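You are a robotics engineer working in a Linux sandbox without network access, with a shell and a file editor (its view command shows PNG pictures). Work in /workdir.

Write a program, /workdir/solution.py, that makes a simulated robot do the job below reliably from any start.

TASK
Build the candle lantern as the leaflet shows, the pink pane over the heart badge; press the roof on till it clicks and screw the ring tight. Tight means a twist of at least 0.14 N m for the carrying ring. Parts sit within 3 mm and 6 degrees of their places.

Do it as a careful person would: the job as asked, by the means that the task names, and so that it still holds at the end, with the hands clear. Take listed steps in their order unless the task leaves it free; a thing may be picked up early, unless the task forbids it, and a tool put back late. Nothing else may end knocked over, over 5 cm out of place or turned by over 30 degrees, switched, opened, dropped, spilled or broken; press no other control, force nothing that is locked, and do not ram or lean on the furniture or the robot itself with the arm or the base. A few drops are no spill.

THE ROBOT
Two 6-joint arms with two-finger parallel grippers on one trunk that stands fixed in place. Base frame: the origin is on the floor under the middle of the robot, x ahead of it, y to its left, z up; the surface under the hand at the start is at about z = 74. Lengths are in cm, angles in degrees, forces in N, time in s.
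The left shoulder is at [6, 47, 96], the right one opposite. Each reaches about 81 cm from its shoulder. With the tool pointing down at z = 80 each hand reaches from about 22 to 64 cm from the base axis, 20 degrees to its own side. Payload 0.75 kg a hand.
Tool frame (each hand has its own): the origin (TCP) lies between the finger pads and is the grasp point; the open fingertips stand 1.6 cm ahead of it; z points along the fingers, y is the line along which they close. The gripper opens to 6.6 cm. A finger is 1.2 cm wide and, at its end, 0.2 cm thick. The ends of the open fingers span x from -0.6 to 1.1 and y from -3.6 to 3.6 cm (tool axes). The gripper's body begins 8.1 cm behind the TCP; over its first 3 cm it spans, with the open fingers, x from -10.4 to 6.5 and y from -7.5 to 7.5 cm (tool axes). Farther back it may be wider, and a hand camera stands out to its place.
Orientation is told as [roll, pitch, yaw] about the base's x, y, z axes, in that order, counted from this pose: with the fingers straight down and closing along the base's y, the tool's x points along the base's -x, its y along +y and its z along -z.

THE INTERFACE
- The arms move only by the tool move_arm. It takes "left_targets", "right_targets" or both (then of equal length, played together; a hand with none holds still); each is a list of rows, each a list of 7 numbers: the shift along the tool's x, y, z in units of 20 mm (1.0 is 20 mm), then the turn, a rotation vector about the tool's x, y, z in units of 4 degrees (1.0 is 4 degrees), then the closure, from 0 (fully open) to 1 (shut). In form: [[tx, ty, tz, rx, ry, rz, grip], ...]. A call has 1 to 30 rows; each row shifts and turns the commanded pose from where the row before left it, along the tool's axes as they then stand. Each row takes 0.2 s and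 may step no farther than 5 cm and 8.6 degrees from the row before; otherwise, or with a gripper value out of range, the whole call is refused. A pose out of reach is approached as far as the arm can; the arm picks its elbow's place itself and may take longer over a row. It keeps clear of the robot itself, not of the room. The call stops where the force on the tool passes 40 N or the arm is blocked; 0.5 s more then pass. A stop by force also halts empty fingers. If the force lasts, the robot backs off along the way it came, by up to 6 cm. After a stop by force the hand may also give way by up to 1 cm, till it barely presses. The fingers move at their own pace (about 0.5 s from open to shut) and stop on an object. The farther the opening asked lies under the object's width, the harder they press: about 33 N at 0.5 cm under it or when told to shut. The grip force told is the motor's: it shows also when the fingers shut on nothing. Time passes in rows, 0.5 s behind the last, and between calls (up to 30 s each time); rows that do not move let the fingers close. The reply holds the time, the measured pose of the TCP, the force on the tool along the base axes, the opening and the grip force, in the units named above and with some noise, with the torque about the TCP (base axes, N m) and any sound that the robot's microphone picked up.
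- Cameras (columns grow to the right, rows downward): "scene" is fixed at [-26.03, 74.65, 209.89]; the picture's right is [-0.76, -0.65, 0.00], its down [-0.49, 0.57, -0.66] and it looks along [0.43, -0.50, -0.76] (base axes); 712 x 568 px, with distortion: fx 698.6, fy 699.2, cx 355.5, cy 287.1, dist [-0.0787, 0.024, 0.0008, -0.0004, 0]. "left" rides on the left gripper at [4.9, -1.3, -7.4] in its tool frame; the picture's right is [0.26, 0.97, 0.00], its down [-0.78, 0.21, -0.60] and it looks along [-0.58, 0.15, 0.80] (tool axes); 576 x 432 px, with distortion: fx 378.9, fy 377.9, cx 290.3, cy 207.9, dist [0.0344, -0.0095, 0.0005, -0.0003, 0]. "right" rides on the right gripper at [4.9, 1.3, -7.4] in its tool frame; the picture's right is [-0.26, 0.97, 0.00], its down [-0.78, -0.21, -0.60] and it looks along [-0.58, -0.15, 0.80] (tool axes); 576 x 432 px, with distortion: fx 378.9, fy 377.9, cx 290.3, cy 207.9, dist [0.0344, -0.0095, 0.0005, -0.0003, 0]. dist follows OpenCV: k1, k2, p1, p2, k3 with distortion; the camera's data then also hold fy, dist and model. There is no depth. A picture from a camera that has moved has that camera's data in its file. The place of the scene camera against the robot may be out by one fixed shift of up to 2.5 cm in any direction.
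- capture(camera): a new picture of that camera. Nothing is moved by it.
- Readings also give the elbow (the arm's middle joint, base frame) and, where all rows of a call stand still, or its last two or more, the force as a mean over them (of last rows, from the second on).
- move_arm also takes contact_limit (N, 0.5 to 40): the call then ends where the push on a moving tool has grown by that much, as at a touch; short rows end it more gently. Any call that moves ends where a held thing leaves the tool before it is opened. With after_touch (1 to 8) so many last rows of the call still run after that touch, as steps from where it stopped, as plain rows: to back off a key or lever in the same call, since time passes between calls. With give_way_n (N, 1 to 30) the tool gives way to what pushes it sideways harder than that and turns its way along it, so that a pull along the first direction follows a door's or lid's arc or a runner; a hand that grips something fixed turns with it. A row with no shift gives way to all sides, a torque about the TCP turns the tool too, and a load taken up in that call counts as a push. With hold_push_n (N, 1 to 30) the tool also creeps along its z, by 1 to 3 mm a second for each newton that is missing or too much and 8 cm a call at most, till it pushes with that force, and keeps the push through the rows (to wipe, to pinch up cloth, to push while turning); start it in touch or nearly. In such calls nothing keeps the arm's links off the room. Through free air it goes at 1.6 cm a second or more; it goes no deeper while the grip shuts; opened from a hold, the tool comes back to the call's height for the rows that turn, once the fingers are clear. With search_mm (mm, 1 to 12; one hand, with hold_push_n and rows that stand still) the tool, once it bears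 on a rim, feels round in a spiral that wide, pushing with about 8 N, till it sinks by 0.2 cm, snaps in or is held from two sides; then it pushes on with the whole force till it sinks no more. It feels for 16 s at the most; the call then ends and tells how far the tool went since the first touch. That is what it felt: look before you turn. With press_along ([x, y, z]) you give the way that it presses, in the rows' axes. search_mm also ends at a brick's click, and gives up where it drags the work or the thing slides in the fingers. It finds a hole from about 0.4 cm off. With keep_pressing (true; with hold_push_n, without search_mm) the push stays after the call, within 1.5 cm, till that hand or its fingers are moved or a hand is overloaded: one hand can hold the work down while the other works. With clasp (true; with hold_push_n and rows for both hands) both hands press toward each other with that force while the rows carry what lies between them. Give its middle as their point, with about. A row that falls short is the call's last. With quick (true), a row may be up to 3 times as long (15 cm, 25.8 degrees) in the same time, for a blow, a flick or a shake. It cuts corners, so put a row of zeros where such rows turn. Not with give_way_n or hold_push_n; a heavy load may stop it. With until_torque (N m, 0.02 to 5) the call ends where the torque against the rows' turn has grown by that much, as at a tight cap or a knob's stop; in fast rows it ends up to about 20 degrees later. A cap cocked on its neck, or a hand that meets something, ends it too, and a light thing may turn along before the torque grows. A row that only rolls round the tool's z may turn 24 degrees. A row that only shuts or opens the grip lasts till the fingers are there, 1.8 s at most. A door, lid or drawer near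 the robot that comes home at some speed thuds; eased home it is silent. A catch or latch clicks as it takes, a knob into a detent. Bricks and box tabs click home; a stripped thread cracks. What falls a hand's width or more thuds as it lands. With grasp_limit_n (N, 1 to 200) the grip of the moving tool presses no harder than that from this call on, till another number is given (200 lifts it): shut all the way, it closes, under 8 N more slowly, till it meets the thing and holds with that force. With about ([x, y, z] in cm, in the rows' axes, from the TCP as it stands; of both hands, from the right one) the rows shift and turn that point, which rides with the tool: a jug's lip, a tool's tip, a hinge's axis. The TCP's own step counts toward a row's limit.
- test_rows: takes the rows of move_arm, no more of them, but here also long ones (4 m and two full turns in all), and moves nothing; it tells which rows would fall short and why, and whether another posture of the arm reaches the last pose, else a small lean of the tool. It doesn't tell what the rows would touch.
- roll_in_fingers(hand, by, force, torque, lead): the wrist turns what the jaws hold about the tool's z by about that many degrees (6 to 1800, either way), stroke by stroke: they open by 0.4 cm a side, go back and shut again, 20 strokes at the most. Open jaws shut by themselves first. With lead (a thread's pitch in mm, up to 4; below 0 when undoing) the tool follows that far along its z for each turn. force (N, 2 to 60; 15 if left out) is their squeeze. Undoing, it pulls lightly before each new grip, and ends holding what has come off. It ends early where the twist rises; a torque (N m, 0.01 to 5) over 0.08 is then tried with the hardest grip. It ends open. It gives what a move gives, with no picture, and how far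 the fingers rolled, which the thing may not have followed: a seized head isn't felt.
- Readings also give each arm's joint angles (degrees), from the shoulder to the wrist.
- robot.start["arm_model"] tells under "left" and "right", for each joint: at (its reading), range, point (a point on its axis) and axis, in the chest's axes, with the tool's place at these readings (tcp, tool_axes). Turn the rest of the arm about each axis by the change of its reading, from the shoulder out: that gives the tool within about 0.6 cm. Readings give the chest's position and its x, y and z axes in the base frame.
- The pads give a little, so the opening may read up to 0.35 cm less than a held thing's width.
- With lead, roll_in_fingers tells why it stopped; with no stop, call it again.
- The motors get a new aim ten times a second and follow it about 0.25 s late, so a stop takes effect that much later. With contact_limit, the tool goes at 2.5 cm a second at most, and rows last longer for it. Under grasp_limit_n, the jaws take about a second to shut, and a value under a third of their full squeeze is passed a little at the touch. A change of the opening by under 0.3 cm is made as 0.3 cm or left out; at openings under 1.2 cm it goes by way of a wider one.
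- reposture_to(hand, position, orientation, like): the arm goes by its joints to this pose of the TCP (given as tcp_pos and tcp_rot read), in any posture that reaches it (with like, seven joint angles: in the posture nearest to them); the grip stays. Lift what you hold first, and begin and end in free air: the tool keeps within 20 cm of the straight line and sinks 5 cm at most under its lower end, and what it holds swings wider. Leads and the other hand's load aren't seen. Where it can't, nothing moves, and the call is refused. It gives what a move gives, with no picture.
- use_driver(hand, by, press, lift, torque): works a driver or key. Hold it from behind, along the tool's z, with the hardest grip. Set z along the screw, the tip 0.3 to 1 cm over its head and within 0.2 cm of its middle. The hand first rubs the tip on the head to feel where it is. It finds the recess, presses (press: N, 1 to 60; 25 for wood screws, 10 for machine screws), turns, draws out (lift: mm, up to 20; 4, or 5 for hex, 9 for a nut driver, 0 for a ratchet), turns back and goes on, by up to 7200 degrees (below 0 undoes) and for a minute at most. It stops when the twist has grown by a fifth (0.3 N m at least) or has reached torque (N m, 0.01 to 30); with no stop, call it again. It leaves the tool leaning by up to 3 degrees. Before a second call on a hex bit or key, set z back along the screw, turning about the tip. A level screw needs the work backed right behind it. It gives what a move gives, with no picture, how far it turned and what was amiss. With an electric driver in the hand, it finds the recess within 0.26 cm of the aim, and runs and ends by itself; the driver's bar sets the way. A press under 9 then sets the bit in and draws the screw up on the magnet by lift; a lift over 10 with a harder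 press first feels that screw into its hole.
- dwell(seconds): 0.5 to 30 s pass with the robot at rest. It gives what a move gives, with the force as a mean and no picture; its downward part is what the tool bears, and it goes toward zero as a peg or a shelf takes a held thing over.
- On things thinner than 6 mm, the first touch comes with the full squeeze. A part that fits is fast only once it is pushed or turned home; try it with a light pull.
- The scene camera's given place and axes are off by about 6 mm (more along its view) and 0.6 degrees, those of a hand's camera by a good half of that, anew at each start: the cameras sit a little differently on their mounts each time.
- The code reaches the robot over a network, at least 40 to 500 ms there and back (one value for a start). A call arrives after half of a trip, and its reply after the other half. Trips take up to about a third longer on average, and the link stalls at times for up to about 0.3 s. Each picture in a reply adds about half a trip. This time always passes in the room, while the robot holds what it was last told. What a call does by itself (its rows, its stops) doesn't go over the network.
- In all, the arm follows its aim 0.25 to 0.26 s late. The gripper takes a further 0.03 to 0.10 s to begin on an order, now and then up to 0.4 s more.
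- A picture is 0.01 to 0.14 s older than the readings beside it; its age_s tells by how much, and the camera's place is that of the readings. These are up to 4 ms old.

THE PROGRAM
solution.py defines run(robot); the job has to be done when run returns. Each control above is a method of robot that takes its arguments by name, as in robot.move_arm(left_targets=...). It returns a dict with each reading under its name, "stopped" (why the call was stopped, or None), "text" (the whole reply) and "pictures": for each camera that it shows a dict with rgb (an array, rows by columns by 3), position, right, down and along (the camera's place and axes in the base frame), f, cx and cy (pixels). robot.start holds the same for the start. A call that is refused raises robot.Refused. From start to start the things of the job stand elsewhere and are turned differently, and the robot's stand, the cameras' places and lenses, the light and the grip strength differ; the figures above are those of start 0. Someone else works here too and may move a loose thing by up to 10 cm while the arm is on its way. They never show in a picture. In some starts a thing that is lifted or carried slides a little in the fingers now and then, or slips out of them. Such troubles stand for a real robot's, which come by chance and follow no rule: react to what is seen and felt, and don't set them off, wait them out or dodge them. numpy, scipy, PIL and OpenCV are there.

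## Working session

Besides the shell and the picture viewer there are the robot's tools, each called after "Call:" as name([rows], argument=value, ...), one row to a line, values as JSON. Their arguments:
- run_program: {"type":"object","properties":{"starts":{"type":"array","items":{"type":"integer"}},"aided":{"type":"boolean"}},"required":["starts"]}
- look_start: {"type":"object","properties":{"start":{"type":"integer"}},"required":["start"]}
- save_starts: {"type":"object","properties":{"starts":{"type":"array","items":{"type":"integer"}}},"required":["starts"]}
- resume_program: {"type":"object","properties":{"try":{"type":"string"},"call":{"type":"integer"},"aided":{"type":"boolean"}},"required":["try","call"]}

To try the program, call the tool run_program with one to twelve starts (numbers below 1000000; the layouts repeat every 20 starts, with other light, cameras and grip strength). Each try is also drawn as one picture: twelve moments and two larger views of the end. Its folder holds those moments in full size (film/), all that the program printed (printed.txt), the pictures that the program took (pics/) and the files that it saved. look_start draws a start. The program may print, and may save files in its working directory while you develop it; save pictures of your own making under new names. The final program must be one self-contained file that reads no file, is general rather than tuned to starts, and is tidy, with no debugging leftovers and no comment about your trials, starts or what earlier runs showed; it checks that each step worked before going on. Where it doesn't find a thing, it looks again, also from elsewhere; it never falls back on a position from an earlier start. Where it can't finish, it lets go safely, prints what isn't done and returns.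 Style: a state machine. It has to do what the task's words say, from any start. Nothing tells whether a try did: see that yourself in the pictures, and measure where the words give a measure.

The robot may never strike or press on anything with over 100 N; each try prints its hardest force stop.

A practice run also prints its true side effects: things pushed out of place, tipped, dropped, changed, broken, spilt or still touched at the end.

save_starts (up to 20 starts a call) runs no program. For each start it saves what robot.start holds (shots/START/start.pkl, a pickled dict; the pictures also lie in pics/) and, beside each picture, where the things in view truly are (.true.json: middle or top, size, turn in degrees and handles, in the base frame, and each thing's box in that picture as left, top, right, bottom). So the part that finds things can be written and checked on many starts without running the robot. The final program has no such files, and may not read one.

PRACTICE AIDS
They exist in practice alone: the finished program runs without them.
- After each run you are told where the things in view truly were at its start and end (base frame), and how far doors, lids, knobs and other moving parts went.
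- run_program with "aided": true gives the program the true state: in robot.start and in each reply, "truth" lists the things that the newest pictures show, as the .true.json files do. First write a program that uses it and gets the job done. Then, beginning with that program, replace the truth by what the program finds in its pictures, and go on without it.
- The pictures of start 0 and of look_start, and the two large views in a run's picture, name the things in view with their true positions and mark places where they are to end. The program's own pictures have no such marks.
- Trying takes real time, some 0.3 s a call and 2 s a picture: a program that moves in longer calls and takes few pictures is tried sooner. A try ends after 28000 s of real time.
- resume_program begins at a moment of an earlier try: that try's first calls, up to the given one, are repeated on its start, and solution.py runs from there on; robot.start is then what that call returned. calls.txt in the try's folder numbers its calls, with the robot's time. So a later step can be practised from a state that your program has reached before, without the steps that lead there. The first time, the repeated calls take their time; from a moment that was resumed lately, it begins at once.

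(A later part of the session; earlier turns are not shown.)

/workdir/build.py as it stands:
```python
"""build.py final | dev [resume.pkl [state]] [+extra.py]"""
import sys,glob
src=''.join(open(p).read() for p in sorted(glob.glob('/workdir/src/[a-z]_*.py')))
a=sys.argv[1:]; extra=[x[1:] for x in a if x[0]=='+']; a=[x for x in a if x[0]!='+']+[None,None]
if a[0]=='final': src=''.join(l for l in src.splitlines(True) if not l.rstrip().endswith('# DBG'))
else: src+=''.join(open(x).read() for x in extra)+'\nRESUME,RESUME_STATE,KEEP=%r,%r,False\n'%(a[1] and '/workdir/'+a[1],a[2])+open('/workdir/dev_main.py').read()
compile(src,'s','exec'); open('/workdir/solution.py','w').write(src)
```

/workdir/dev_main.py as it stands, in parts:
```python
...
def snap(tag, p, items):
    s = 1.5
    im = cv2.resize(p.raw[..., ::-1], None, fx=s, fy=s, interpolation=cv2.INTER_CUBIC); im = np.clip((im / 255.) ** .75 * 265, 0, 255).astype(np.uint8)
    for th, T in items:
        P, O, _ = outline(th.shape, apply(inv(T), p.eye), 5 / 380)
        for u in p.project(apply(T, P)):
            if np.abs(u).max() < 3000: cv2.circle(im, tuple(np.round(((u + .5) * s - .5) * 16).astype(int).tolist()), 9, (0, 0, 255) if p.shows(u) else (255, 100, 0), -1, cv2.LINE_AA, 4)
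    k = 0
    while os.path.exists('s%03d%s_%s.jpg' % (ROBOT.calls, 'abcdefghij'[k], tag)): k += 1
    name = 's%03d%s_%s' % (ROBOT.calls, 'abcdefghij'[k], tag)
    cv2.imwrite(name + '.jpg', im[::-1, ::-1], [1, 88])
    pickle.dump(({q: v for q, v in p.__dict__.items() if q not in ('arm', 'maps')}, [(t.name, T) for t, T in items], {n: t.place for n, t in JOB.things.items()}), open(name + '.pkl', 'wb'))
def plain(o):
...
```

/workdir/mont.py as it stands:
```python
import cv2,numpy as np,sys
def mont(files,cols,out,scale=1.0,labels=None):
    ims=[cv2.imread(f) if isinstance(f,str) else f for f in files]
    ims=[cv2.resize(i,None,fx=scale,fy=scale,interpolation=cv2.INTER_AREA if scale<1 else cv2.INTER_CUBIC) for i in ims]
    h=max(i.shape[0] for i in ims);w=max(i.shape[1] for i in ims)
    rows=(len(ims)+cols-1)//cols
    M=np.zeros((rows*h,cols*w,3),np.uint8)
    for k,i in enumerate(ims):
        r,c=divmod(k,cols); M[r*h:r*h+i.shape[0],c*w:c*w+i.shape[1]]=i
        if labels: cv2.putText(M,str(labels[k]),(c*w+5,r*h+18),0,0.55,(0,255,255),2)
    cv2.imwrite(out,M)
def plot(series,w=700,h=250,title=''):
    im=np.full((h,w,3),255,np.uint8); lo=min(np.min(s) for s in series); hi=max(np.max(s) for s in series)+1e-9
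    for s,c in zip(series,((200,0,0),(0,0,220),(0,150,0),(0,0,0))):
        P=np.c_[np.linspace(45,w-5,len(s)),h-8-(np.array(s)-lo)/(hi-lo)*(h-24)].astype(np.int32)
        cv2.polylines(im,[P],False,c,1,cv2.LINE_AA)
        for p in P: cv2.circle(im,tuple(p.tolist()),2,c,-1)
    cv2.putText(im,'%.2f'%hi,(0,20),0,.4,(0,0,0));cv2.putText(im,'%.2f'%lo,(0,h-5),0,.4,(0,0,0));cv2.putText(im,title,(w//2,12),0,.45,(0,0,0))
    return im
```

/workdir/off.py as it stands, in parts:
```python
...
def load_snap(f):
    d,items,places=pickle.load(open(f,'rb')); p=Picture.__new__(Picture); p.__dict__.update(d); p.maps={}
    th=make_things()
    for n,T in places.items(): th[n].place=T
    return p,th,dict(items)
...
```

```bash
cd /workdir; sed -i "s/if q not in ('arm', 'maps')}/if q not in ('arm', 'maps', 'passers')}/" dev_main.py; sed -i "s/p.__dict__.update(d); p.maps={}/p.__dict__.update(d); p.maps={}; p.passers=[]/" off.py; python build.py dev; cat src/i_job.py
```

```text
# ----------------------------------------------------------------------------------------------
# The job
# ----------------------------------------------------------------------------------------------
PINCH = 15
FEELING_STEPS = [[(0.0, 0.0), (0.11, 0.0), (-0.11, 0.0)], [(0.0, 0.0), (0.0, 0.13), (0.0, -0.13)],
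                 [(0.11, 0.13), (-0.11, -0.13), (0.11, -0.13), (-0.11, 0.13)]]  # rounds of shifts from a seat
LOOSE_RING = 0.35  # how high over its seat the ring rests before it is screwed down
PANE_SEAT, SEATS = 1.6, {"candle": 1.6, "roof": 11.05}  # heights in the frame


def pane_slot(index):
    return turn(Z, 90 * index) @ shift(0, -GROOVE, PANE_SEAT)


def pane_grasps():
    return [Grasp(shift(z=PANE_HEIGHT - 1.2) @ hand_down(0, lean), 0.3, 2.0, abs(lean) / 5)
            for lean in (-30, -20, -10, 0, 10, 20, 30, 38, 45)]


def post_grasps():
    middle = (POST_IN + POST_OUT) / 2
    return [Grasp(turn(Z, 90 * side) @ shift(-middle, end * middle, 6.0) @ hand_down(0, lean), POST_OUT - POST_IN, 3.0)
            for side in range(4) for end in (1, -1) for lean in (25, 35, 45, 58)]


def candle_grasps():
    return [Grasp(shift(z=CANDLE_HEIGHT - 0.7) @ hand_down(0), 2 * CANDLE_RADIUS, 5.6)]


def raising_candle_grasps():
    return [Grasp(shift(z=3.4) @ hand_down(0, lean) @ shift(z=-0.3), 2 * CANDLE_RADIUS, 5.8, abs(abs(lean) - 45) / 3)
            for lean in (-55, -50, -45, -40, 40, 45, 50, 55)]


def moving_candle_grasps():
    return [Grasp(shift(z=CANDLE_HEIGHT / 2) @ hand_down(0, lean) @ shift(z=-0.4), 2 * CANDLE_RADIUS, opening,
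                  abs(abs(lean) - 90) / 3 - opening) for lean in (-110, -90, -70, 70, 90, 110) for opening in (5.8, 4.8)]


def roof_grasps():
    return [Grasp(shift(z=4.3) @ hand_down(yaw, lean) @ shift(z=-0.8), 3.0, 5.0, abs(lean) / 3)
            for yaw in (0, 45) for lean in (0, 12, 24)]


def tip_grasps(tool, width, opening, cost):
    """Grasps that hold a point of a flat thing with the very tips of the fingers."""
    return [Grasp(tool @ shift(-0.32, 0.0, -0.95), width, opening, cost + 40 * dip, dip) for dip in (0.3, 0.55)]


def ring_grasps():
    """From the top where the ring stands; else from its flat side, across the loop or with a finger inside it."""
    loop = shift(z=LOOP_MIDDLE)
    grasps = [Grasp(loop @ shift(z=0.2) @ hand_down(90) @ shift(x=-0.08), 3.35, 5.2, approach=3.5)]
    for slant, way in itertools.product((56, 67, 78, 90, 102, 113, 124), (1, -1)):
        hand, cost = hand_down(90, way * slant), abs(slant - 90) / 4
        for turned in (0, -16, 16, -32, 32):
            grasps += tip_grasps(loop @ turn(Y, turned) @ hand, 3.45, 4.9, cost + abs(turned) / 4)
        for turned, bank in itertools.product(range(-210, 31, 40), (0, -20, 20)):
            if 60 < slant < 120:
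                grasps += tip_grasps(loop @ turn(Y, turned) @ shift(x=LOOP_RADIUS) @ turn(Z, bank) @ hand, 0.6, 1.8,
                                     cost + abs(bank) / 3 + PINCH)
    return grasps


def lengthwise_ring_grasps():
    """From the collar's foot to the loop's top, which serves to move the ring but not to fit it."""
    return [grasp for roll, yaw in itertools.product(range(-60, 61, 15), (0, 180)) for grasp in tip_grasps(
        shift(z=(LOOP_MIDDLE + LOOP_OUTER) / 2) @ turn(Z, roll) @ turn(X, -90) @ hand_down(yaw), 4.45, 5.8, 10 + abs(roll) / 4)]


def screwing_grasp():
    """The fingers flat on both faces of the loop, with their tips in its hole."""
    return Grasp(shift(z=3.3) @ hand_down(0), 0.42, 5.4, approach=3.4)


class Job:
    """The steps of the job as the states of a machine; each returns the next."""

    def __init__(self, robot):
        self.things = make_things()
        self.rig = Rig(robot, self.things)
        self.eyes = Eyes(self.rig)
        self.hands = Hands(self.rig, self.eyes)
        self.frame, self.left, self.right = self.things["frame"], self.rig.left, self.rig.right
        self.site = None  # where the frame was last brought
        self.moves, self.tight = 0, False  # how often the present part was put elsewhere; whether the ring is tight

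    # -- What comes next

    @property
    def part(self):
        return next((self.things[name] for name in ORDER if not self.things[name].done), None)

    @property
    def carrier(self):
        return next((arm for arm in self.rig.arms if arm.load), None)

    def survey(self):
        self.eyes.survey()
        return self.pick_step

    def check_frame(self):
        self.eyes.confirm_frame()
        return self.pick_step

    def pick_step(self):
        part = self.part
        if part is None:
            return self.finish
        if part.holder:
            return self.check_part
        if self.stretch(self.frame.place) > 57.0 and (self.site is None or gap(self.site, self.frame.place)[0] > 2.5):
            return self.bring_frame
        if self.carrier is None:
            return self.fetch_part
        return self.fit_pane if part.name in PANES else getattr(self, "fit_" + part.name)

    def recover(self):
        """Gets the hands clear after a setback."""
        for arm in self.rig.arms:
            if arm.load and not self.hands.holds(arm):
                arm.load = None
            if arm.load:
                self.hands.draw_out(arm)
            elif arm.opening < 2.0:
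                self.rig.set_fingers(arm, 2.0)
        for arm in self.rig.arms:
            self.rig.park(arm)
        return self.survey if self.eyes.table_edge is None else self.check_frame

    def finish(self):
        """Puts back what a hand still holds, takes both hands away and tells what is not done."""
        for arm in self.rig.arms:
            try:
                if arm.load and self.hands.holds(arm):
                    self.hands.draw_out(arm)
                    self.hands.set_down(arm, arm.origin)
                arm.load = None
                self.rig.set_fingers(arm, max(arm.opening, 2.0))
                self.rig.park(arm)
            except Setback as setback:
                print(f"The {arm.side} hand is not clear: {setback}.")
        missing = [name for name in ORDER if not self.things[name].done]
        print(f"Not done: the {', the '.join(missing)}." if missing else "The lantern is built.")
        return None

    # -- Bringing the frame within reach of both hands

    def stretch(self, place):
        """How far from its shoulder a wrist has to go at the most for a frame at this place."""
        lean = np.radians(25)
        wrists = [[apply(place @ pane_slot(index), (way * HAND * np.sin(lean), 0, 19.5 + HAND * np.cos(lean)))
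                   for way in (1, -1)] for index in range(4)]
        return max(np.linalg.norm(wrists - self.left.shoulder, axis=2).min(1).max(),
                   norm(apply(place, (21.5 + HAND) * Z) - self.right.shoulder))

    def frame_room(self, place):
        """How far a frame at this place is from other things and from the table's edge."""
        room = apply(place, box((-5, 5), (-5, 5), (0,)))[:, 0].min() - self.eyes.table_edge + 1.0
        for thing in others_than(self.frame, self.things):
            room = separation((self.frame.body, place), (thing.body, thing.place), room)
        return room

    def plan_move(self):
        """The arm, grasp and course that take the frame to the best place that it can be slid to."""
        start, yaw = self.frame.place, yaw_of(self.frame.place)
        sites = [upright(x, y, TABLE, yaw + turned) for x in np.arange(28, 48, 1.5) for y in np.arange(-16, 10, 1.5)
                 for turned in range(-45, 46, 15)]
        costs = [max(self.stretch(site), 55.0) + 0.02 * sum(gap(start, site)) for site in sites]
        least = min(self.frame_room(start) - 0.2, 0.8)
        for index in np.argsort(costs):
            site = sites[index]
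            if costs[index] > self.stretch(start):
                break
            if self.frame_room(site) < 1.5:
                continue
            for bend in (0, -4, 4, -8, 8):
                middle = shift(y=bend) @ blend(start, site, 0.5)
                course = [blend(a, b, share) for a, b in ((start, middle), (middle, site))
                          for share in np.linspace(0, 1, int(gap(a, b)[0]) + 3)[1:]]
                if all(self.frame_room(place) > least for place in course):
                    for arm in self.rig.free_arms[::-1]:
                        grasp, _ = self.hands.choose(arm, self.frame, [
                            grasp for grasp in post_grasps() if self.can_lead(arm, grasp, course)], [site], 0.0)
                        if grasp:
                            return arm, grasp, course
                    break
        return None

    def can_lead(self, arm, grasp, course):
        return (np.isfinite(strain(arm, [place @ grasp.tool for place in course]))
                and all(self.hands.room(arm, self.frame, grasp, place, (0.0,)) > 0.3 for place in course[::2]))

    def bring_frame(self):
        plan, self.site = self.plan_move(), self.frame.place
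        if plan is None:
            return self.pick_step
        arm, grasp, course = plan
        debug("move", arm.side, self.frame.place, course[-1], self.stretch(course[-1]))  # DBG
        self.site = course[-1]
        self.hands.take(arm, self.frame, grasp)
        try:
            self.rig.follow(arm, [arm.solve(place @ inv(arm.hold)) for place in course], free=False)
        finally:
            self.hands.let_go(arm, grasp)
        return self.check_frame

    # -- Parts that lie where the hand cannot use them

    def free_spots(self, arm, thing):
        """The handiest few free places on the table or on the roof's board."""
        board, spots = self.things["roof board"], []
        for x, y in itertools.product(np.arange(self.eyes.table_edge + 5.0, 56.0, 2.0), np.arange(-50.0, 0.0, 2.0)):
            spot, others = np.array([x, y, TABLE]), others_than(thing, self.things)
            if board.place is not None and (np.abs(apply(inv(board.place), spot)[:2]) < (5.0, 7.8)).all():
                spot, others = spot + BOARD * Z, [other for other in others if other is not board]
                pegs = apply(board.place, [(3.4, -6.2, 0), (-3.4, 6.2, 0)])
                if np.linalg.norm((pegs - spot)[:, :2], axis=1).min() < 4.0:
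                    continue
            room = min(other.body.distance(apply(inv(other.place), spot + [0.5 * Z, 3 * Z]), 12.0) for other in others)
            if room > 4.5 and y > self.things["next table"].place[1, 3] + 6.0:
                spots.append((abs(norm((spot - arm.shoulder)[:2]) - 40.0) / 2 - room, spot))
        chosen = []
        for _, spot in sorted(spots, key=lambda pair: pair[0]):
            if len(chosen) < 3 and all(norm(spot - other) > 7.0 for other in chosen):
                chosen.append(spot)
        return [shift(*spot) @ turn(Z, yaw) for spot in chosen for yaw in range(0, 360, 30)]

    def move_part(self, arm, grasp, place):
        self.moves += 1
        if self.moves > 8:
            raise Setback(f"the {self.part.name} does not stay as it is put")
        self.hands.take(arm, self.part, grasp)
        try:
            self.hands.lift(arm, 5.0)
            self.hands.set_down(arm, place)
        except Setback:
            if arm.load:
                self.hands.set_down(arm, arm.origin)
            raise
        return self.fetch_part

    def lay_elsewhere(self, thing, grasps, targets, lift, moving, lying):
        """Lays a thing where one of some grasps can take it from to one of some targets."""
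        arm, hands, found, beds = self.right, self.hands, thing.place, []
        for spot in self.free_spots(arm, thing):
            thing.place = spot @ lying
            if len(beds) < 10 and hands.choose(arm, thing, grasps, targets, lift, 0.03)[0]:
                beds.append(spot @ lying)
        thing.place = found
        grasp, place = hands.choose(arm, thing, moving, beds, 3.0, 0.03)
        if grasp is None:
            raise Setback(f"the {thing.name} lies where the hand cannot take it")
        return self.move_part(arm, grasp, place)

    def raise_candle(self):
        arm, candle, grasps = self.right, self.part, raising_candle_grasps()
        self.eyes.find_wick(arm, candle)
        stands = self.free_spots(arm, candle)
        grasp, place = self.hands.choose(arm, candle, grasps, stands, 3.0, 0.03)
        if grasp is None:
            lying = shift(z=CANDLE_RADIUS) @ turn(Y, 90) @ shift(z=-CANDLE_HEIGHT / 2)
            return self.lay_elsewhere(candle, grasps[1::4], stands, 3.0, moving_candle_grasps(), lying)
        return self.move_part(arm, grasp, place)

    def shift_ring(self):
        ring, grasps, lying = self.part, ring_grasps(), shift(z=0.95) @ turn(X, 102) @ shift(z=-2.3)
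        surest = sorted(grasps, key=lambda grasp: grasp.cost)[:30]
        return self.lay_elsewhere(ring, surest, self.seats(ring)[::2], 2.0, grasps + lengthwise_ring_grasps(), lying)

    # -- The parts

    def seats(self, part):
        """The places at which a part sits right in the frame."""
        if part.name == "ring":
            return [self.things["roof"].place @ upright(0, 0, KNOB_TOP, yaw) for yaw in range(0, 360, 15)]
        seat = pane_slot(PANES.index(part.name)) if part.name in PANES else shift(z=SEATS[part.name])
        return [self.frame.place @ seat @ twin for twin in part.twins[::6 if part.name == "candle" else 1]]

    @staticmethod
    def mouth(part):
        """How high over its seat a part is clear of the lantern."""
        return {"candle": POST_TOP - SEATS["candle"], "roof": 1.5, "ring": 0.8}.get(part.name, POST_TOP - PANE_SEAT)

    def arms_for(self, part):
        """The free arms, first the one on whose side the part lies."""
        return self.rig.free_arms[::1 if part.name in PANES else -1]

    def fetch_part(self):
        part, rig, hands = self.part, self.rig, self.hands
        grasps = {"candle": candle_grasps, "roof": roof_grasps, "ring": ring_grasps}.get(part.name, pane_grasps)()
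        for arm in self.arms_for(part):
            rig.park(rig.other(arm))
            rig.set_fingers(arm, FULL_OPENING)
            if not self.eyes.locate(arm, part):
                raise Setback(f"the {part.name} is not to be found")
            if part.name == "candle":
                if abs(part.place[2, 2]) < 0.9:
                    return self.raise_candle
                part.place = upright(*part.middle[:2], part.middle[2] - CANDLE_HEIGHT / 2)
            grasp, _ = hands.choose(arm, part, grasps, self.seats(part), self.mouth(part) + 1.0,
                                    0.03 if part.name == "ring" else 0.25)
            if grasp:
                hands.take(arm, part, grasp)
                if hands.lift(arm, 3.5) > 0.55 and part.name in PANES:
                    hands.sink(arm, arm.origin, 0.0)
                    hands.let_go(arm, grasp)
                    raise Setback(f"the {part.name} sticks in its rack")
                return self.pick_step
            if part.name == "ring":
                return self.shift_ring
        raise Setback(f"the {part.name} is out of reach")

    def hover(self, arm):
        """Brings the held part over the most convenient of its seats, and returns that."""
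        height, hold = self.mouth(arm.load) + 1.2, inv(arm.hold)
        seats = sorted(self.seats(arm.load), key=lambda seat: strain(arm, [seat @ hold, shift(z=height) @ seat @ hold]))
        for seat in seats[:6]:
            posture = arm.solve(shift(z=height) @ seat @ hold)
            if arm.ease(posture) > 0.0 and self.rig.clearance(arm, posture) > 0.3:
                self.rig.travel(arm, posture)
                self.hands.check_hold(arm)
                return seat
        raise Setback(f"the {arm.load.name} cannot be brought to its place")

    def insert(self, arm, seat, mouth, depth, watch):
        """Feels for the mouth of the held part's seat, measuring the part anew now and then; returns the aim that hit."""
        for round_, steps in enumerate(FEELING_STEPS):
            if round_:
                self.hands.lift(arm, 1.0)
                watch()
            for step in steps:
                if self.hands.enter(arm, seat @ shift(*step), mouth, depth):
                    debug("INSERTED", arm.load.name, round_, np.array(step) * 10)  # DBG
                    return seat @ shift(*step)
        raise Setback(f"the {arm.load.name} does not go into its place")

    def leave(self, arm, seat):
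        part, arm.load = arm.load, None
        part.fit_to(self.frame, seat)
        self.hands.let_go(arm, arm.grasp)
        self.rig.park(arm)
        return self.check_part

    def fit_candle(self):
        arm, hands = self.carrier, self.hands
        seat, slack = self.hover(arm), (0.4, 0.4, 0.5, 3.0, 3.0, 1.0)
        hands.watch(arm, self.frame, apply(seat, 8.0 * Z), 28, slack)
        self.rig.glide(arm, shift(z=self.mouth(arm.load)) @ seat @ inv(arm.hold))
        self.rig.glide(arm, shift(z=2.2) @ seat @ inv(arm.hold), 1.0)
        aim = self.insert(arm, seat, 1.0, 1.1, lambda: hands.watch(arm, self.frame, apply(seat, 3.0 * Z), 28, slack))
        if hands.sink(arm, aim, -0.5) > 0.4:
            raise Setback("the candle does not go down into its holder")
        return self.leave(arm, seat)

    def fit_pane(self):
        arm, hands = self.carrier, self.hands
        seat = self.hover(arm)
        watch = functools.partial(hands.watch, arm, self.frame, apply(seat, 9.0 * Z), 26, (0.4, 0.2, 0.4, 1.0, 4.0, 1.0))
        watch()
        aim = self.insert(arm, seat, self.mouth(arm.load), 1.0, watch)
        self.rig.glide(arm, shift(z=1.0) @ aim @ inv(arm.hold), 0.8, free=False)
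        if hands.sink(arm, aim, -0.4) > 1.2:
            raise Setback(f"the {arm.load.name} sticks in its grooves")
        return self.leave(arm, seat)

    def fit_roof(self):
        arm, hands = self.carrier, self.hands
        seat = self.hover(arm)
        watch = functools.partial(hands.watch, arm, self.frame, apply(seat, -Z), 28, (0.4, 0.4, 0.4, 4.0, 4.0, 4.0))
        watch()
        self.insert(arm, seat, 0.75, 0.8, watch)
        if not hands.press_home(arm):
            raise Setback("the roof does not click")
        return self.leave(arm, seat)

    def fit_ring(self):
        arm, hands = self.carrier, self.hands
        seat = self.hover(arm)
        watch = functools.partial(hands.watch, arm, self.things["roof"], seat[:3, 3], 22, (0.4, 0.4, 0.4, 8.0, 5.0, 5.0))
        watch()
        for _ in range(3):
            hands.sink(arm, self.insert(arm, seat, STUD_TOP - KNOB_TOP, 0.45, watch), 0.1)
            watch()
            debug("on the stud", (inv(seat) @ arm.load.place)[:3, 3] * 10)  # DBG
            if arm.load.place[2, 3] - seat[2, 3] < LOOSE_RING + 0.22 and gap(arm.load.place, seat)[0] < 0.65:
                hands.screwed = 0.0
                return self.leave(arm, shift(z=LOOSE_RING) @ seat)
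            hands.lift(arm, 1.0)
        raise Setback("the ring does not go onto its stud")

    def screw_ring(self):
        rig, hands, ring, grasp = self.rig, self.hands, self.part, screwing_grasp()
        arm = min(rig.arms, key=lambda arm: norm(ring.middle - arm.shoulder) - 6.0 * (arm is self.right))

        def wound_back():
            return min((ring.place @ twin for twin in ring.twins),
                       key=lambda place: abs(arm.solve(grasp.at(place))[5] + 75.0))

        rig.park(rig.other(arm))
        seat = ring.place = wound_back()
        try:
            ring.place = hands.reach(arm, ring, grasp)
            for _ in range(14):
                hands.grip(arm, ring, grasp)
                self.tight = hands.stroke(arm, ring)
                if self.tight:
                    break
                goal = grasp.at(wound_back())
                rig.follow(arm, arm.sweep(arm.joints, arm.solve(goal)))
                rig.settle(arm, goal, 0.12, tries=2)
        finally:
            ring.place = upright(*seat[:3, 3], yaw_of(ring.place))
        hands.let_go(arm, grasp)
        rig.park(arm)
        if not self.tight:
            raise Setback("the ring does not get tight")
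        ring.place = shift(z=-LOOSE_RING) @ ring.place
        self.eyes.follow_frame(rig.other(arm), 3.0)
        return self.check_part

    def check_part(self):
        """Looks whether a part that was let go is in its place; the roof has told that by its click."""
        part, seat = self.part, self.part.place
        if part.name == "roof":
            self.eyes.follow_frame(self.left, 1.0)
        elif not self.eyes.sits(part):
            part.come_off()
            part.place, self.tight = None, False
            if not self.eyes.locate(self.arms_for(part)[0], part):
                part.fit_to(self.frame, seat)
            raise Setback(f"the {part.name} is not seen in its place")
        if part.name == "ring" and not self.tight:
            return self.screw_ring
        part.done, self.rig.setbacks, self.moves = True, 0, 0
        return self.pick_step


def run(robot):
    job = Job(robot)
    state = job.survey
    state = resume(job, state)  # DBG
    while state:
        checkpoint(job, state)  # DBG
        try:
            state = state()
        except Setback as setback:
            print(f"Setback: {setback}.")
            debug("SETBACK", setback)  # DBG
            job.rig.setbacks += 1
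            state = job.recover if job.rig.setbacks < 7 else job.finish
```

```bash
cd /workdir; cat src/h_hands.py src/g_eyes.py
```

```text
# ----------------------------------------------------------------------------------------------
# Taking, carrying and fitting things
# ----------------------------------------------------------------------------------------------
RUNNING_TWIST, TIGHT_TWIST = 0.22, 0.42  # N m as read, which includes about 0.1 of friction in wrist and thread
LEAST_THREAD = 700.0  # a ring that stops after fewer degrees is cocked


class Grasp:
    """A pose of the tool in a thing's axes, the width that the fingers then hold, and how wide they open for it.

    The hand comes in from the approach's distance. With a dip, the fingertips may come to rest on what
    a flat thing lies on, up to that much above the pose.
    """

    def __init__(self, tool, width, opening, cost=0.0, dip=0.0, approach=5.0):
        self.tool, self.width, self.opening = tool, width, opening
        self.cost, self.dip, self.approach = cost, dip, approach

    def at(self, place, back=0.0):
        """The tool's pose for a thing at a place, some share of the approach short of it."""
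        return shift(z=self.dip) @ place @ self.tool @ shift(z=-back * self.approach)


def strain(arm, tools):
    """How awkward the worst of some tool poses is for an arm; infinite out of its reach."""
    ease = min(arm.ease(arm.solve(tool)) for tool in tools)
    return max(30.0 - ease, 0.0) ** 2 / 20 if ease > 2.0 else np.inf


class Hands:
    def __init__(self, rig, eyes):
        self.rig, self.eyes, self.things = rig, eyes, rig.things
        self.screwed = 0.0  # degrees that the ring has been turned on its thread

    def room(self, arm, thing, grasp, place, backs=(0.0, 0.4, 1.0)):
        """The least room that the open hand has on its way to or from a grasp."""
        was, thing.place = thing.place, place
        room = min(self.rig.clearance(arm, arm.solve(grasp.at(place, back)), grasp.opening, limit=0.8)
                   for back in backs)
        thing.place = was
        return room

    def choose(self, arm, thing, grasps, places, lift, room=0.25):
        """The easiest grasp that both takes the thing and leaves it at one of the places, and that place.

        The thing's axes are turned to those of its twin that the grasp is meant for.
        """
        options, room = [], room - 0.07 * min(self.rig.setbacks, 4)
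        for grasp in grasps:
            starts = [(start, grasp.cost + self.rig.vary(4.0) + 30 * abs((start @ grasp.tool)[2, 1])
                       + strain(arm, [grasp.at(start), grasp.at(start, 1.0)]))
                      for start in (thing.place @ twin for twin in thing.twins)]
            starts = [(cost, start) for start, cost in starts if np.isfinite(cost)]
            if starts:
                ends = [(strain(arm, [grasp.at(place, 0.6), shift(z=lift) @ grasp.at(place)]), place) for place in places]
                ends = [(cost, place) for cost, place in ends if np.isfinite(cost)]
                if ends:
                    options.append((min(cost for cost, _ in starts) + min(cost for cost, _ in ends), grasp, starts, ends))
        best = (np.inf, None, None, None)
        for bound, grasp, starts, ends in sorted(options, key=lambda option: option[0]):
            if bound >= best[0]:
                break
            picks = []
            for side in (starts, ends):
                picks += itertools.islice(((cost, place) for cost, place in sorted(side, key=lambda pair: pair[0])
                                           if self.room(arm, thing, grasp, place) > room), 1)
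                if not picks:
                    break
            if len(picks) == 2 and picks[0][0] + picks[1][0] < best[0]:
                best = (picks[0][0] + picks[1][0], grasp, picks[0][1], picks[1][1])
        if best[1]:
            thing.place = best[2]
            debug("chosen", thing.name, best[0], best[2] @ best[1].tool, best[3] @ best[1].tool, best[1].width)  # DBG
        return best[1], best[3]

    def reach(self, arm, thing, grasp):
        """Brings the open fingers round a thing, after a last look at it from close by; returns where it was seen."""
        rig = self.rig
        rig.set_fingers(arm, grasp.opening)
        rig.travel(arm, arm.solve(grasp.at(thing.place, 1.0)))
        picture, plumb = rig.look(arm), np.abs(thing.place[2, :3]) > 0.8
        slack = np.concatenate([np.where(plumb, 0.02, 0.2), np.where(plumb, 1.5, 0.05 if thing.name in PANES else 0.5)])
        fit = refit(thing, [picture], self.things, thing.place, (14, 10, 6, 4), slack, thing.from_above,
                    0.8 if thing.name == "ring" else 0.55)
        snap("take", picture, [(thing, fit.place if fit else thing.place)])  # DBG
        debug("last look", thing.name, fit and (fit.support, fit.matched, offset(thing.place, fit.place) * [10, 10, 10, 57, 57, 57]))  # DBG
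        if fit is None:
            raise Setback(f"the {thing.name} is no longer where it was")
        goal = fit.place @ grasp.tool
        over = shift(z=0.55 if grasp.dip else 0.0) @ goal
        rig.glide(arm, over @ shift(z=-2.0))
        rig.glide(arm, over, 0.7)
        rig.settle(arm, over, 0.08 if grasp.dip else 0.12, tries=3)
        if grasp.dip:
            rig.glide(arm, goal, 0.2, free=False)
        return fit.place

    def grip(self, arm, thing, grasp):
        """Shuts the fingers and makes sure that they have what they were meant to."""
        self.rig.set_fingers(arm, 0.0)
        debug("closed", arm.opening, grasp.width)  # DBG
        if not -0.45 < arm.opening - grasp.width < 0.35 or arm.opening < 0.08:
            self.let_go(arm, grasp)
            raise Setback(f"the fingers missed the {thing.name}")

    def take(self, arm, thing, grasp):
        place = self.reach(arm, thing, grasp)
        self.grip(arm, thing, grasp)
        debug("took", offset(place @ grasp.tool, arm.tool) * [10, 10, 10, 57, 57, 57])  # DBG
        held, across = inv(place) @ arm.tool, grasp.tool[:3, 1]
        held = pose(swing(held[:3, 1], across) @ held[:3, :3],
                    held[:3, 3] - across * (across @ (held[:3, 3] - grasp.tool[:3, 3])))
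        arm.load, arm.hold, arm.grasp, arm.origin = thing, inv(held), grasp, place
        thing.place = arm.tool @ arm.hold

    def let_go(self, arm, grasp):
        arm.load = None
        self.rig.set_fingers(arm, grasp.opening)
        self.rig.glide(arm, shift(z=grasp.dip) @ arm.tool @ shift(z=-grasp.approach))

    def lift(self, arm, height):
        """Raises the held thing; returns by how much the hand falls short, as it does under a weight."""
        goal = shift(z=height) @ arm.tool
        self.rig.glide(arm, goal, 1.0)
        self.check_hold(arm)
        debug("lifted", (goal[2, 3] - arm.tool[2, 3]) * 10)  # DBG
        return goal[2, 3] - arm.tool[2, 3]

    def draw_out(self, arm):
        """Raises the held thing till it is clear of everything."""
        for _ in range(5):
            if self.rig.clearance(arm, arm.joints) > 0.2:
                break
            self.lift(arm, 2.5)

    @staticmethod
    def holds(arm):
        return arm.opening > max(arm.grasp.width - 0.6, 0.1)

    def check_hold(self, arm):
        if not self.holds(arm):
            thing, arm.load = arm.load, None
            raise Setback(f"the {thing.name} has slipped out of the fingers")

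    def set_down(self, arm, place):
        """Puts the held thing on a surface and leaves it there."""
        rig, goal = self.rig, place @ inv(arm.hold)
        rig.travel(arm, arm.solve(shift(z=2.5) @ goal))
        self.check_hold(arm)
        rig.glide(arm, shift(z=0.4) @ goal, 1.0)
        rig.glide(arm, shift(z=-0.2) @ goal, 0.25, free=False)
        self.let_go(arm, arm.grasp)

    def watch(self, arm, base, point, distance, slack):
        """Corrects the held thing's pose in the fingers, with the other hand looking at a point of a base thing."""
        thing = arm.load
        pictures = self.eyes.two_views(self.rig.other(arm), point, (-38, 22), distance, base)
        if thing.name not in PANES:
            pictures.append(self.rig.look(arm))
        self.check_hold(arm)
        step = self.eyes.gauge(thing, base, pictures, slack)
        if step is None:
            raise Setback(f"the {thing.name} is not seen in the fingers")
        thing.place = nudge(thing.place, step)
        arm.hold = inv(arm.tool) @ thing.place

    def sink(self, arm, seat, height):
        """Lowers the held thing to a height over its seat; returns the height that it gets to."""
        goal = shift(z=height) @ seat @ inv(arm.hold)
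        self.rig.glide(arm, goal, 0.3, free=False, start=shift(z=arm.tool[2, 3] - goal[2, 3]) @ goal)
        debug("sink", height, arm.load.place[2, 3] - seat[2, 3])  # DBG
        return arm.load.place[2, 3] - seat[2, 3]

    def enter(self, arm, seat, mouth, depth):
        """Tries to get the held thing's foot a depth past the mouth of its seat, which is at a height over that."""
        hover = shift(z=mouth + 0.25) @ seat @ inv(arm.hold)
        self.rig.glide(arm, hover, 0.7)
        self.rig.settle(arm, hover, 0.07, arm.hold[:3, 3], 4)
        debug("hover", offset(shift(z=mouth) @ seat, arm.load.place)[:3] @ seat[:3, :3] * 10)  # DBG
        entered = (self.sink(arm, seat, mouth - 0.45) < mouth - 0.18
                   and self.sink(arm, seat, mouth - depth) < mouth - 0.6 * depth)
        debug("sunk", offset(shift(z=mouth) @ seat, arm.load.place)[:3] @ seat[:3, :3] * 10, entered)  # DBG
        self.check_hold(arm)
        if not entered:
            self.rig.glide(arm, hover, 0.7, free=False)
        return entered

    def press_home(self, arm):
        """Presses the held thing down harder and harder till it clicks; tells if it did."""
        posture, pushed, self.rig.heard = arm.joints, 0.0, ""
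        for force in (14.0, 21.0, 26.0, 30.0, 34.0, 37.0):
            stopped, pushed = self.rig.push(arm, posture, np.linspace(pushed, force, 6)), force
            debug("push", force, arm.tool[:3, 3] - arm.tool_at(posture)[:3, 3])  # DBG
            if stopped or self.rig.heard:
                break
        if not stopped:
            self.rig.push(arm, posture, np.linspace(pushed, 0.0, 4))
        return bool(self.rig.heard)

    def stroke(self, arm, ring):
        """Gives the ring in the fingers half a turn and lets it go; tells if it came to be tight.

        The hand bears down all the while, which keeps the lantern from tipping or turning along.
        """
        rig, start, posture = self.rig, arm.tool, arm.joints
        sweep, stuck, cocked = min(180.0, JOINT_RANGE[5, 1] - 6.0 - posture[5]), False, False
        while not stuck and arm.joints[5] - posture[5] < sweep - 9.0:
            done = arm.joints[5] - posture[5]
            rig.push(arm, posture, (4.0, 8.0, 12.0), done + 3.0)
            stopped = arm.twist < RUNNING_TWIST and rig.push(
                arm, posture, 12.0, np.linspace(done + 6.0, sweep, int((sweep - done) / 6.0)), until_torque=0.12)
            debug("stroke", arm.joints[5] - posture[5], arm.twist, arm.opening, (arm.tool[:3, 3] - start[:3, 3]) * 10, self.screwed)  # DBG
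            if stopped or arm.twist > RUNNING_TWIST:
                cocked = self.screwed < LEAST_THREAD
                stuck = self.tighten(arm, RUNNING_TWIST + 0.08 if cocked else TIGHT_TWIST)
        if stuck and cocked:
            rig.push(arm, arm.joints, 5.0, -np.linspace(0.0, min(120.0, arm.joints[5] - JOINT_RANGE[5, 0]), 20))
        turned, before, after = arm.joints[5] - posture[5], start[:2, 3], arm.tool[:2, 3]
        axis, spin = ring.place[:2, 3] + after - before, (arm.tool @ inv(start))[:2, :2]
        if turned > 120.0:
            axis = np.linalg.solve(np.eye(2) - spin, after - spin @ before)
        ring.place = upright(*axis, ring.place[2, 3], yaw_of(ring.place) + yaw_of(arm.tool @ inv(start)))
        self.screwed += turned
        rig.push(arm, arm.joints, (8.0, 4.0, 0.0))
        rig.set_fingers(arm, 5.4)
        return stuck and not cocked

    def tighten(self, arm, twist):
        """Turns on degree by degree; tells if the twist rose to the given one and did not stay that of a free thread."""
        posture, twists = arm.joints, []
        self.rig.push(arm, posture, (12.0, 17.0, 22.0))
        while len(twists) < (14 if max(twists, default=0.0) > RUNNING_TWIST else 5):
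            self.rig.push(arm, posture, 22.0, len(twists) + 1.0)
            twists.append(arm.twist)
            debug("tighten", arm.twist, arm.joints[5] - posture[5], arm.opening)  # DBG
            if arm.twist > twist:
                return True
        return np.mean(twists[-5:]) > 0.3


def heading(direction):
    return float(np.degrees(np.arctan2(direction[1], direction[0])))


def bearing(arm, point):
    return heading(point - arm.shoulder)


class Eyes:
    """Takes the hand cameras where they see what is needed, and keeps the things' places up to date."""

    def __init__(self, rig):
        self.rig, self.things, self.frame = rig, rig.things, rig.things["frame"]
        self.calibration = Calibration(rig.arms, self.frame)
        self.table_edge, self.oriented = None, False

    def view(self, arm, point, yaw, lean, distance, of):
        """A picture of a point from about the given direction, or None where the arm finds no place for that."""
        rig, other, options, yaw = self.rig, self.rig.other(arm), [], yaw + self.rig.vary(8.0)
        scenery = [(thing.shape, thing.place) for thing in others_than(of, self.things)
                   if thing is not other.load and "board" not in thing.name] + [(STAND_SHAPE, np.eye(4))]
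        hand = [(PALM_SHAPE + finger_shape(round(other.opening, 2)), other.tool)]
        halo = point + 2.0 * np.array([X, -X, Y, -Y, -Z, -2 * Z])
        for farther, turned, leaned, bank in itertools.product((0, 5, 11), (0, -20, 20, -40, 40), (0, -15, 15, 30),
                                                               (0, -20, 20)):
            joints = rig.aim(arm, point, distance + farther, hand_down(yaw + turned, lean + leaned, bank))
            eye = arm.camera_at(joints)[:3, 3]
            if arm.ease(joints) > 5 and not hidden(point[None], eye, scenery + hand)[0]:
                cost = 2 * farther + abs(turned) / 2 + abs(leaned) + abs(bank) + 8 * hidden(halo, eye, hand).sum()
                options.append((cost, joints))
        roomy = (joints for _, joints in sorted(options, key=lambda option: option[0])
                 if rig.clearance(arm, joints, limit=3.0) > 2.5)
        for joints in itertools.islice(roomy, 6):
            with contextlib.suppress(Setback):
                rig.travel(arm, joints)
                return rig.look(arm)
        debug("view failed")  # DBG
        return None

    def sweep(self, arm):
        """Wide pictures of the table, one after the other."""
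        side = np.sign(arm.shoulder[1])
        for x, y, distance, yaw, lean in ((42, 24, 50, 0, -5), (44, 2, 45, -30, 10), (34, 12, 44, -85, -8),
                                          (36, 33, 38, 10, -10), (22, 30, 36, -100, -15), (22, 26, 34, 100, -15),
                                          (48, 20, 36, -20, 10)):
            point, orientation = np.array([x, y * side, TABLE]), hand_down(yaw * side, lean)
            try:
                self.rig.travel(arm, self.rig.aim(arm, point, distance, orientation, 22.0))
            except Setback:
                continue
            yield self.rig.capture(arm)

    def survey(self):
        """Learns the cameras' mounts and the arms' errors, and where everything is."""
        rig, shots = self.rig, {}
        for arm in rig.arms:
            rig.park(arm)
        for arm in rig.arms:
            shots[arm] = list(itertools.islice(self.sweep(arm), 4))
            rig.park(arm)
            rig.fit_mount(arm, shots[arm])
        pictures = [rig.develop(arm, data) for arm in rig.arms for data in shots[arm]]
        self.anchor(pictures)
        self.place_all(pictures)
        close = self.circle_frame(rig.left) + self.circle_frame(rig.right)
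        self.place_all(pictures + close)
        self.orient_frame(close)

    def place_all(self, pictures):
        for picture in pictures:
            picture.camera = picture.arm.camera_at(picture.joints)
        for thing in others_than(self.frame, self.things):
            thing.place = None
        self.things["next table"].place = find_table_corner(pictures)
        self.table_edge = self.things["next table"].place[0, 3]
        self.things["leaflet"].place = find_leaflet(pictures)
        for name in [*PANES, "pane board", *PANES, "roof board", "roof", "candle", "ring"]:
            thing, mates = self.things[name], PANES if name == "pane board" else ["roof board"] * (name in ORDER[-2:])
            middles = [self.things[mate].middle for mate in mates if self.things[mate].place is not None]
            area = around(np.median(middles, axis=0), 12.0 if name == "pane board" else 20.0) if middles else WORK_AREA
            fit = find(thing, pictures, self.things, area, 0.75)
            thing.place = fit.place if fit else None
        debug("all", [(n[:6], t.place) for n, t in self.things.items()], self.table_edge)  # DBG

    # -- The frame, which everything else is measured by

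    def anchor(self, pictures):
        """Finds the frame afresh, in the place that most of the pictures agree on."""
        before, self.frame.place = self.frame.place, None
        fits = [(picture, find(self.frame, [picture], self.things, (18, 66, -30, 30))) for picture in pictures]
        fits = [(picture, fit) for picture, fit in fits if fit and fit.matched > 120]
        if not fits:
            self.frame.place = before
            raise Setback("the frame is not in sight")
        _, best = max(fits, key=lambda a: sum(fit.matched for _, fit in fits if gap(a[1].place, fit.place)[0] < 8)
                      + a[1].matched)
        self.calibration.unpin(best.place)
        for picture, fit in sorted(fits, key=lambda pair: -pair[1].matched):
            if gap(best.place, fit.place)[0] < 8:
                self.calibration.absorb(picture, fit)
                debug("anchor", picture.arm.side, fit.matched, fit.support, self.calibration.surprise)  # DBG

    def sight_frame(self, picture, radius=0.0):
        """Feeds the frame's outline in a picture into the calibration; tells if it was where it is thought to be."""
        guess = self.frame.place
        if radius:
            guesses = [guess @ turn(Z, yaw) for yaw in range(-40, 41, 10)]
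            guess = next(iter(hunt(picture, self.frame.shape + self.frame.outfit, guesses, radius)), (0, guess))[1]
        fit = refit(self.frame, [picture], self.things, guess, (14, 10, 6, 4, 2), (3, 3, 2, 5, 5, 20))
        taken = bool(fit) and fit.matched > 120 and self.calibration.absorb(picture, fit)
        debug("sight", picture.arm.side, fit and (fit.matched, fit.support), self.calibration.surprise, taken)  # DBG
        return taken

    def circle_frame(self, arm, angles=((0, 15), (70, 0), (-70, 0), (-150, -40))):
        """Pictures of the frame from several sides."""
        pictures, side = [], np.sign(arm.shoulder[1])
        for yaw, lean in angles:
            point = apply(self.frame.place, 3 * Z)
            picture = self.view(arm, point, bearing(arm, point) + side * yaw, lean, 30, self.frame)
            if picture and self.sight_frame(picture, 2.5):
                pictures.append(picture)
        self.rig.park(arm)
        if not pictures:
            raise Setback("the frame is not where it was")
        return pictures

    def follow_frame(self, arm, spread):
        """Measures the frame's place anew after a push or a twist that may have shifted it a little."""
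        self.calibration.unpin(self.frame.place, spread)
        self.circle_frame(arm, ((0, 15), (50, 15)))

    def orient_frame(self, pictures):
        """Turns the frame's axes by the heart badge, looking at one side after the other till that is seen."""
        for quarter in range(5):
            angle = find_badge(self.frame, pictures, self.things)
            if angle is not None:
                self.calibration.turn_frame(angle)
                self.oriented = True
                return
            side = self.frame.place @ turn(Z, 90 * quarter)
            for arm in sorted(self.rig.arms, key=lambda arm: abs(wrap(bearing(arm, side[:3, 3]) - yaw_of(side) - 90))):
                picture = None if arm.load else self.view(arm, apply(side, (0, -5.5, 1)), yaw_of(side) + 90, 0, 26, self.frame)
                if picture:
                    if not self.sight_frame(picture):
                        raise Setback("the frame is not where it was")
                    pictures.append(picture)
                    self.rig.park(arm)
                    break
        raise Setback("the heart badge is not in sight")

    def confirm_frame(self):
        """Makes sure of the frame's place with the free hands, and finds it again if it has been moved."""
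        arms = self.rig.free_arms
        for arm in arms:
            self.rig.set_fingers(arm, FULL_OPENING)
        self.calibration.unpin(self.frame.place, 0.7)
        try:
            pictures = [picture for arm in arms for picture in self.circle_frame(arm, ((0, 15), (70, 0), (-70, 0)))]
        except Setback:
            self.oriented, pictures = False, []
            for arm in arms:
                pictures += [self.rig.develop(arm, data) for data in itertools.islice(self.sweep(arm), 1, 3)]
                self.rig.park(arm)
            self.anchor(pictures)
            pictures = [picture for arm in arms for picture in self.circle_frame(arm, ((0, 15), (70, 0), (-70, 0)))]
        if not self.oriented:
            self.orient_frame(pictures)

    # -- The parts

    def inspect(self, arm, thing):
        """Refines a thing's place, and that of its board, from close by; forgets it if the thing is not there."""
        point, distance = thing.middle, 15 + 2.4 * float(thing.body.half.max())
        views = (self.view(arm, point, bearing(arm, point) + yaw, lean, distance, thing)
                 for yaw, lean in ((-35, 0), (40, 15), (-80, -15), (85, -15)))
        pictures = list(itertools.islice(filter(None, views), 2))
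        board = self.things["pane board" if thing.name in PANES else "roof board"]
        if pictures and board.place is not None:
            fit = (refit(board, pictures, self.things, board.place, (14, 10, 6, 4), (0.5, 0.5, 0.1, 0.3, 0.3, 3), leniency=1.9)
                   or find(board, pictures, self.things, around(board.middle, 10.0), 1.9))
            board.place = fit.place if fit and fit.matched > 150 else board.place
        fit = find(thing, pictures, self.things, around(point, 6.0)) if pictures else None
        fit = fit and refit(thing, pictures, self.things, fit.place, (5, 4, 3, 3))
        debug("inspect", thing.name, len(pictures), fit and (fit.support, fit.matched, fit.place))  # DBG
        thing.place = fit.place if fit else None
        return bool(fit)

    def locate(self, arm, thing):
        """Finds a thing exactly, where it was last seen or else anywhere on the table; tells if it did."""
        if thing.place is not None and self.inspect(arm, thing):
            return True
        for looker in [each for each in (arm, self.rig.other(arm)) if not each.load]:
            self.rig.park(self.rig.other(looker))
            pictures = []
            for data in self.sweep(looker):
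                pictures.append(self.rig.develop(looker, data))
                fit = find(thing, pictures, self.things, leniency=0.75)
                if fit:
                    thing.place = fit.place
                    if looker is not arm:
                        self.rig.park(looker)
                    if self.inspect(arm, thing):
                        return True
        return False

    def gauge(self, thing, base, pictures, slack):
        """The nudge from where a thing is thought to be to where it is seen against a base thing, or None."""
        expected, base_slack = thing.place, np.array([0.25, 0.25, 0.15, 0.4, 0.4, 1.0])
        axes, lever = np.kron(np.eye(2), expected[:3, :3]), np.eye(6)
        lever[:3, 3:] = np.cross(expected[:3, 3] - base.place[:3, 3], np.eye(3))
        information = axes @ np.diag(in_radians(np.array(slack, float)) ** -2) @ axes.T
        pull, anchored, seen = np.zeros(6), 0, 0
        for picture in pictures:
            own = picture.arm.load is thing
            anchor = refit(base, [picture], self.things, base.place, (10, 6, 4, 3, 2), base_slack)
            if anchor is None and not own:
                debug("gauge no base")  # DBG
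                snap("nobase", picture, [(base, base.place), (thing, expected)])  # DBG
                continue
            anchored += not own
            anchor = anchor or Fit(base.place, 0.0, 0, np.zeros((6, 6)))
            to_view = anchor.place @ inv(base.place)
            fit = refit(thing, [picture], self.things, to_view @ expected, (12, 8, 5, 3, 2), slack)
            debug("gauge", picture.arm.side, anchor.matched, anchor.support, offset(base.place, anchor.place) * [10, 10, 10, 57, 57, 57], fit and (fit.matched, fit.support, offset(expected, inv(to_view) @ fit.place) * [10, 10, 10, 57, 57, 57]))  # DBG
            snap("gauge", picture, [(base, anchor.place), (thing, fit.place if fit else to_view @ expected)])  # DBG
            if fit:
                doubt = lever @ np.linalg.inv(anchor.information / 4 + np.diag(in_radians(base_slack) ** -2)) @ lever.T
                weight = fit.information / 4 @ np.linalg.inv(np.eye(6) + doubt @ fit.information / 4)
                information, seen = information + weight, seen + 1
                pull += weight @ offset(expected, inv(to_view) @ fit.place)
        if not anchored:
            raise Setback(f"the {base.name} is not where it was")
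        if seen: debug("gauged", np.linalg.solve(information, pull) * [10, 10, 10, 57, 57, 57], np.sqrt(np.diag(np.linalg.inv(information))) * [10, 10, 10, 57, 57, 57])  # DBG
        return np.linalg.solve(information, pull) if seen else None

    def two_views(self, arm, point, turns, distance, base, lean=25):
        """Pictures of a point on a base thing, from directions that are turned away from the robot's stand."""
        side = np.sign(arm.shoulder[1])
        views = [self.view(arm, point, bearing(arm, point) - side * turned, lean, distance, base) for turned in turns]
        return [picture for picture in views if picture]

    def sits(self, part):
        """Whether a part that was let go is seen at its place in the lantern."""
        base = self.things["roof"] if part.name == "ring" else self.frame
        point = apply(part.place, (0, 0, 2 * part.body.half[2] + 0.3))
        for arm in sorted(self.rig.free_arms, key=lambda arm: norm(arm.tool[:3, 3] - point)):
            self.rig.set_fingers(arm, FULL_OPENING)
            pictures = self.two_views(arm, point, (20, -35), 24, base, 0 if part.name == "candle" else 25)
            if pictures and part.name == "ring":
                fit = best_turn(part, pictures, self.things, part.place, part.middle, (0.3, 0.3, 0.3, 2.0, 2.0, 20.0))
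                part.place = upright(*part.place[:3, 3], yaw_of(fit.place if fit else part.place))
            step = self.gauge(part, base, pictures, (0.5, 0.5, 0.8, 3.0, 3.0, 3.0)) if pictures else None
            if step is not None:
                seen = nudge(part.place, step)
                debug("sits", part.name, arm.side, apply(seen, part.body.middle) - part.middle, tilt_of(seen))  # DBG
                if norm(apply(seen, part.body.middle) - part.middle) < 0.45 and tilt_of(seen) < 6.0:
                    return True
            debug("SITS NOT", part.name, arm.side, len(pictures))  # DBG
            self.rig.park(arm)
        return False

    def find_wick(self, arm, candle):
        """Turns the axes of a lying candle so that z points to its wick and y is level."""
        pictures = []
        for turned in (0, 35, -35):
            for sign in (1, -1):
                axis = sign * candle.place[:3, 2]
                picture = self.view(arm, candle.middle + 3.1 * axis, heading(-axis) + turned, 15, 18, candle)
                pictures += [picture] if picture else []
                fit = refit(candle, pictures[-1:], self.things, candle.place) if picture else None
                if picture and not fit:
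                    raise Setback("the candle is no longer where it was")
                contrast = wick_contrast(fit.place, picture) if fit else 0.0
                debug("wick", sign, contrast)  # DBG
                if fit: snap("wick", picture, [(candle, fit.place)])  # DBG
                if abs(contrast) > 0.07:
                    axis = np.sign(contrast) * candle.place[:3, 2]
                    candle.place = frame_from(axis, np.cross(Z, axis), candle.middle - axis * CANDLE_HEIGHT / 2)
                    return
        raise Setback("the candle's wick is not in sight")
```

Call:
run_program(starts=[0,13])

```text
start 0: the program ran to its end; ended at 1180 s after 530 calls; force stops 0; side effects: none; picture: runs/025_start0/film.png
truly, at the start (base frame, cm): lantern frame middle [36.9, 5.3, 79.9], turned -138.0 degrees; cream lantern candle middle [30.0, -27.0, 78.1], turned -127.0 degrees; pink pane middle [45.1, 24.0, 80.3], turned -76.0 degrees; yellow pane middle [35.4, 21.6, 80.3], turned -76.0 degrees; blue pane middle [50.0, 25.2, 80.3], turned -76.0 degrees; green pane middle [40.3, 22.8, 80.3], turned -76.0 degrees; lantern roof middle [47.1, -24.9, 78.1], turned -158.0 degrees; carrying ring middle [41.0, -12.3, 75.9], turned 157.0 degrees; roof board middle [38.1, -17.2, 75.0], turned -71.0 degrees; pane board middle [42.7, 23.4, 75.5], turned -76.0 degrees
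truly, at the end (base frame, cm): lantern frame middle [27.1, -1.0, 79.9], turned -112.0 degrees; pink pane middle [23.5, 0.5, 80.6], turned 68.0 degrees; green pane middle [28.7, 2.7, 80.6], turned -22.0 degrees; lantern roof middle [27.2, -1.0, 88.3], turned -112.0 degrees; carrying ring middle [27.2, -1.0, 92.9], turned -141.0 degrees; pane board middle [42.5, 23.4, 75.5], turned -76.0 degrees; roof board middle [38.1, -17.2, 75.0], turned -71.0 degrees
Setback: the frame is not where it was.
The lantern is built.
calls 530 t 1180

start 13: the program ran to its end; ended at 978 s after 453 calls; force stops 0; side effects: none; picture: runs/025_start13/film.png
truly, at the start (base frame, cm): lantern frame middle [47.7, 2.7, 79.9], turned 82.0 degrees; cream lantern candle middle [44.4, -12.3, 78.1], turned 131.0 degrees; pink pane middle [47.7, 20.9, 80.3], turned -104.0 degrees; yellow pane middle [38.0, 23.3, 80.3], turned -104.0 degrees; blue pane middle [52.6, 19.7, 80.3], turned -104.0 degrees; green pane middle [42.9, 22.1, 80.3], turned -104.0 degrees; lantern roof middle [46.1, -29.1, 78.2], turned 102.0 degrees; carrying ring middle [53.3, -9.2, 75.3], turned -28.0 degrees; pane board middle [45.3, 21.5, 75.5], turned -104.0 degrees; roof board middle [43.6, -19.9, 75.0], turned -82.0 degrees
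truly, at the end (base frame, cm): lantern frame middle [28.4, -2.2, 79.9], turned 79.0 degrees; yellow pane middle [29.0, 1.7, 80.6], turned -11.0 degrees; blue pane middle [24.4, -1.5, 80.6], turned 79.0 degrees; green pane middle [27.5, -6.2, 80.6], turned -11.0 degrees; lantern roof middle [28.3, -2.2, 88.3], turned -101.0 degrees; carrying ring middle [28.3, -2.2, 92.9], turned 77.0 degrees; pane board middle [45.4, 21.5, 75.5], turned -104.0 degrees; roof board middle [43.6, -19.9, 75.0], turned -82.0 degrees
The lantern is built.
calls 453 t 978
```

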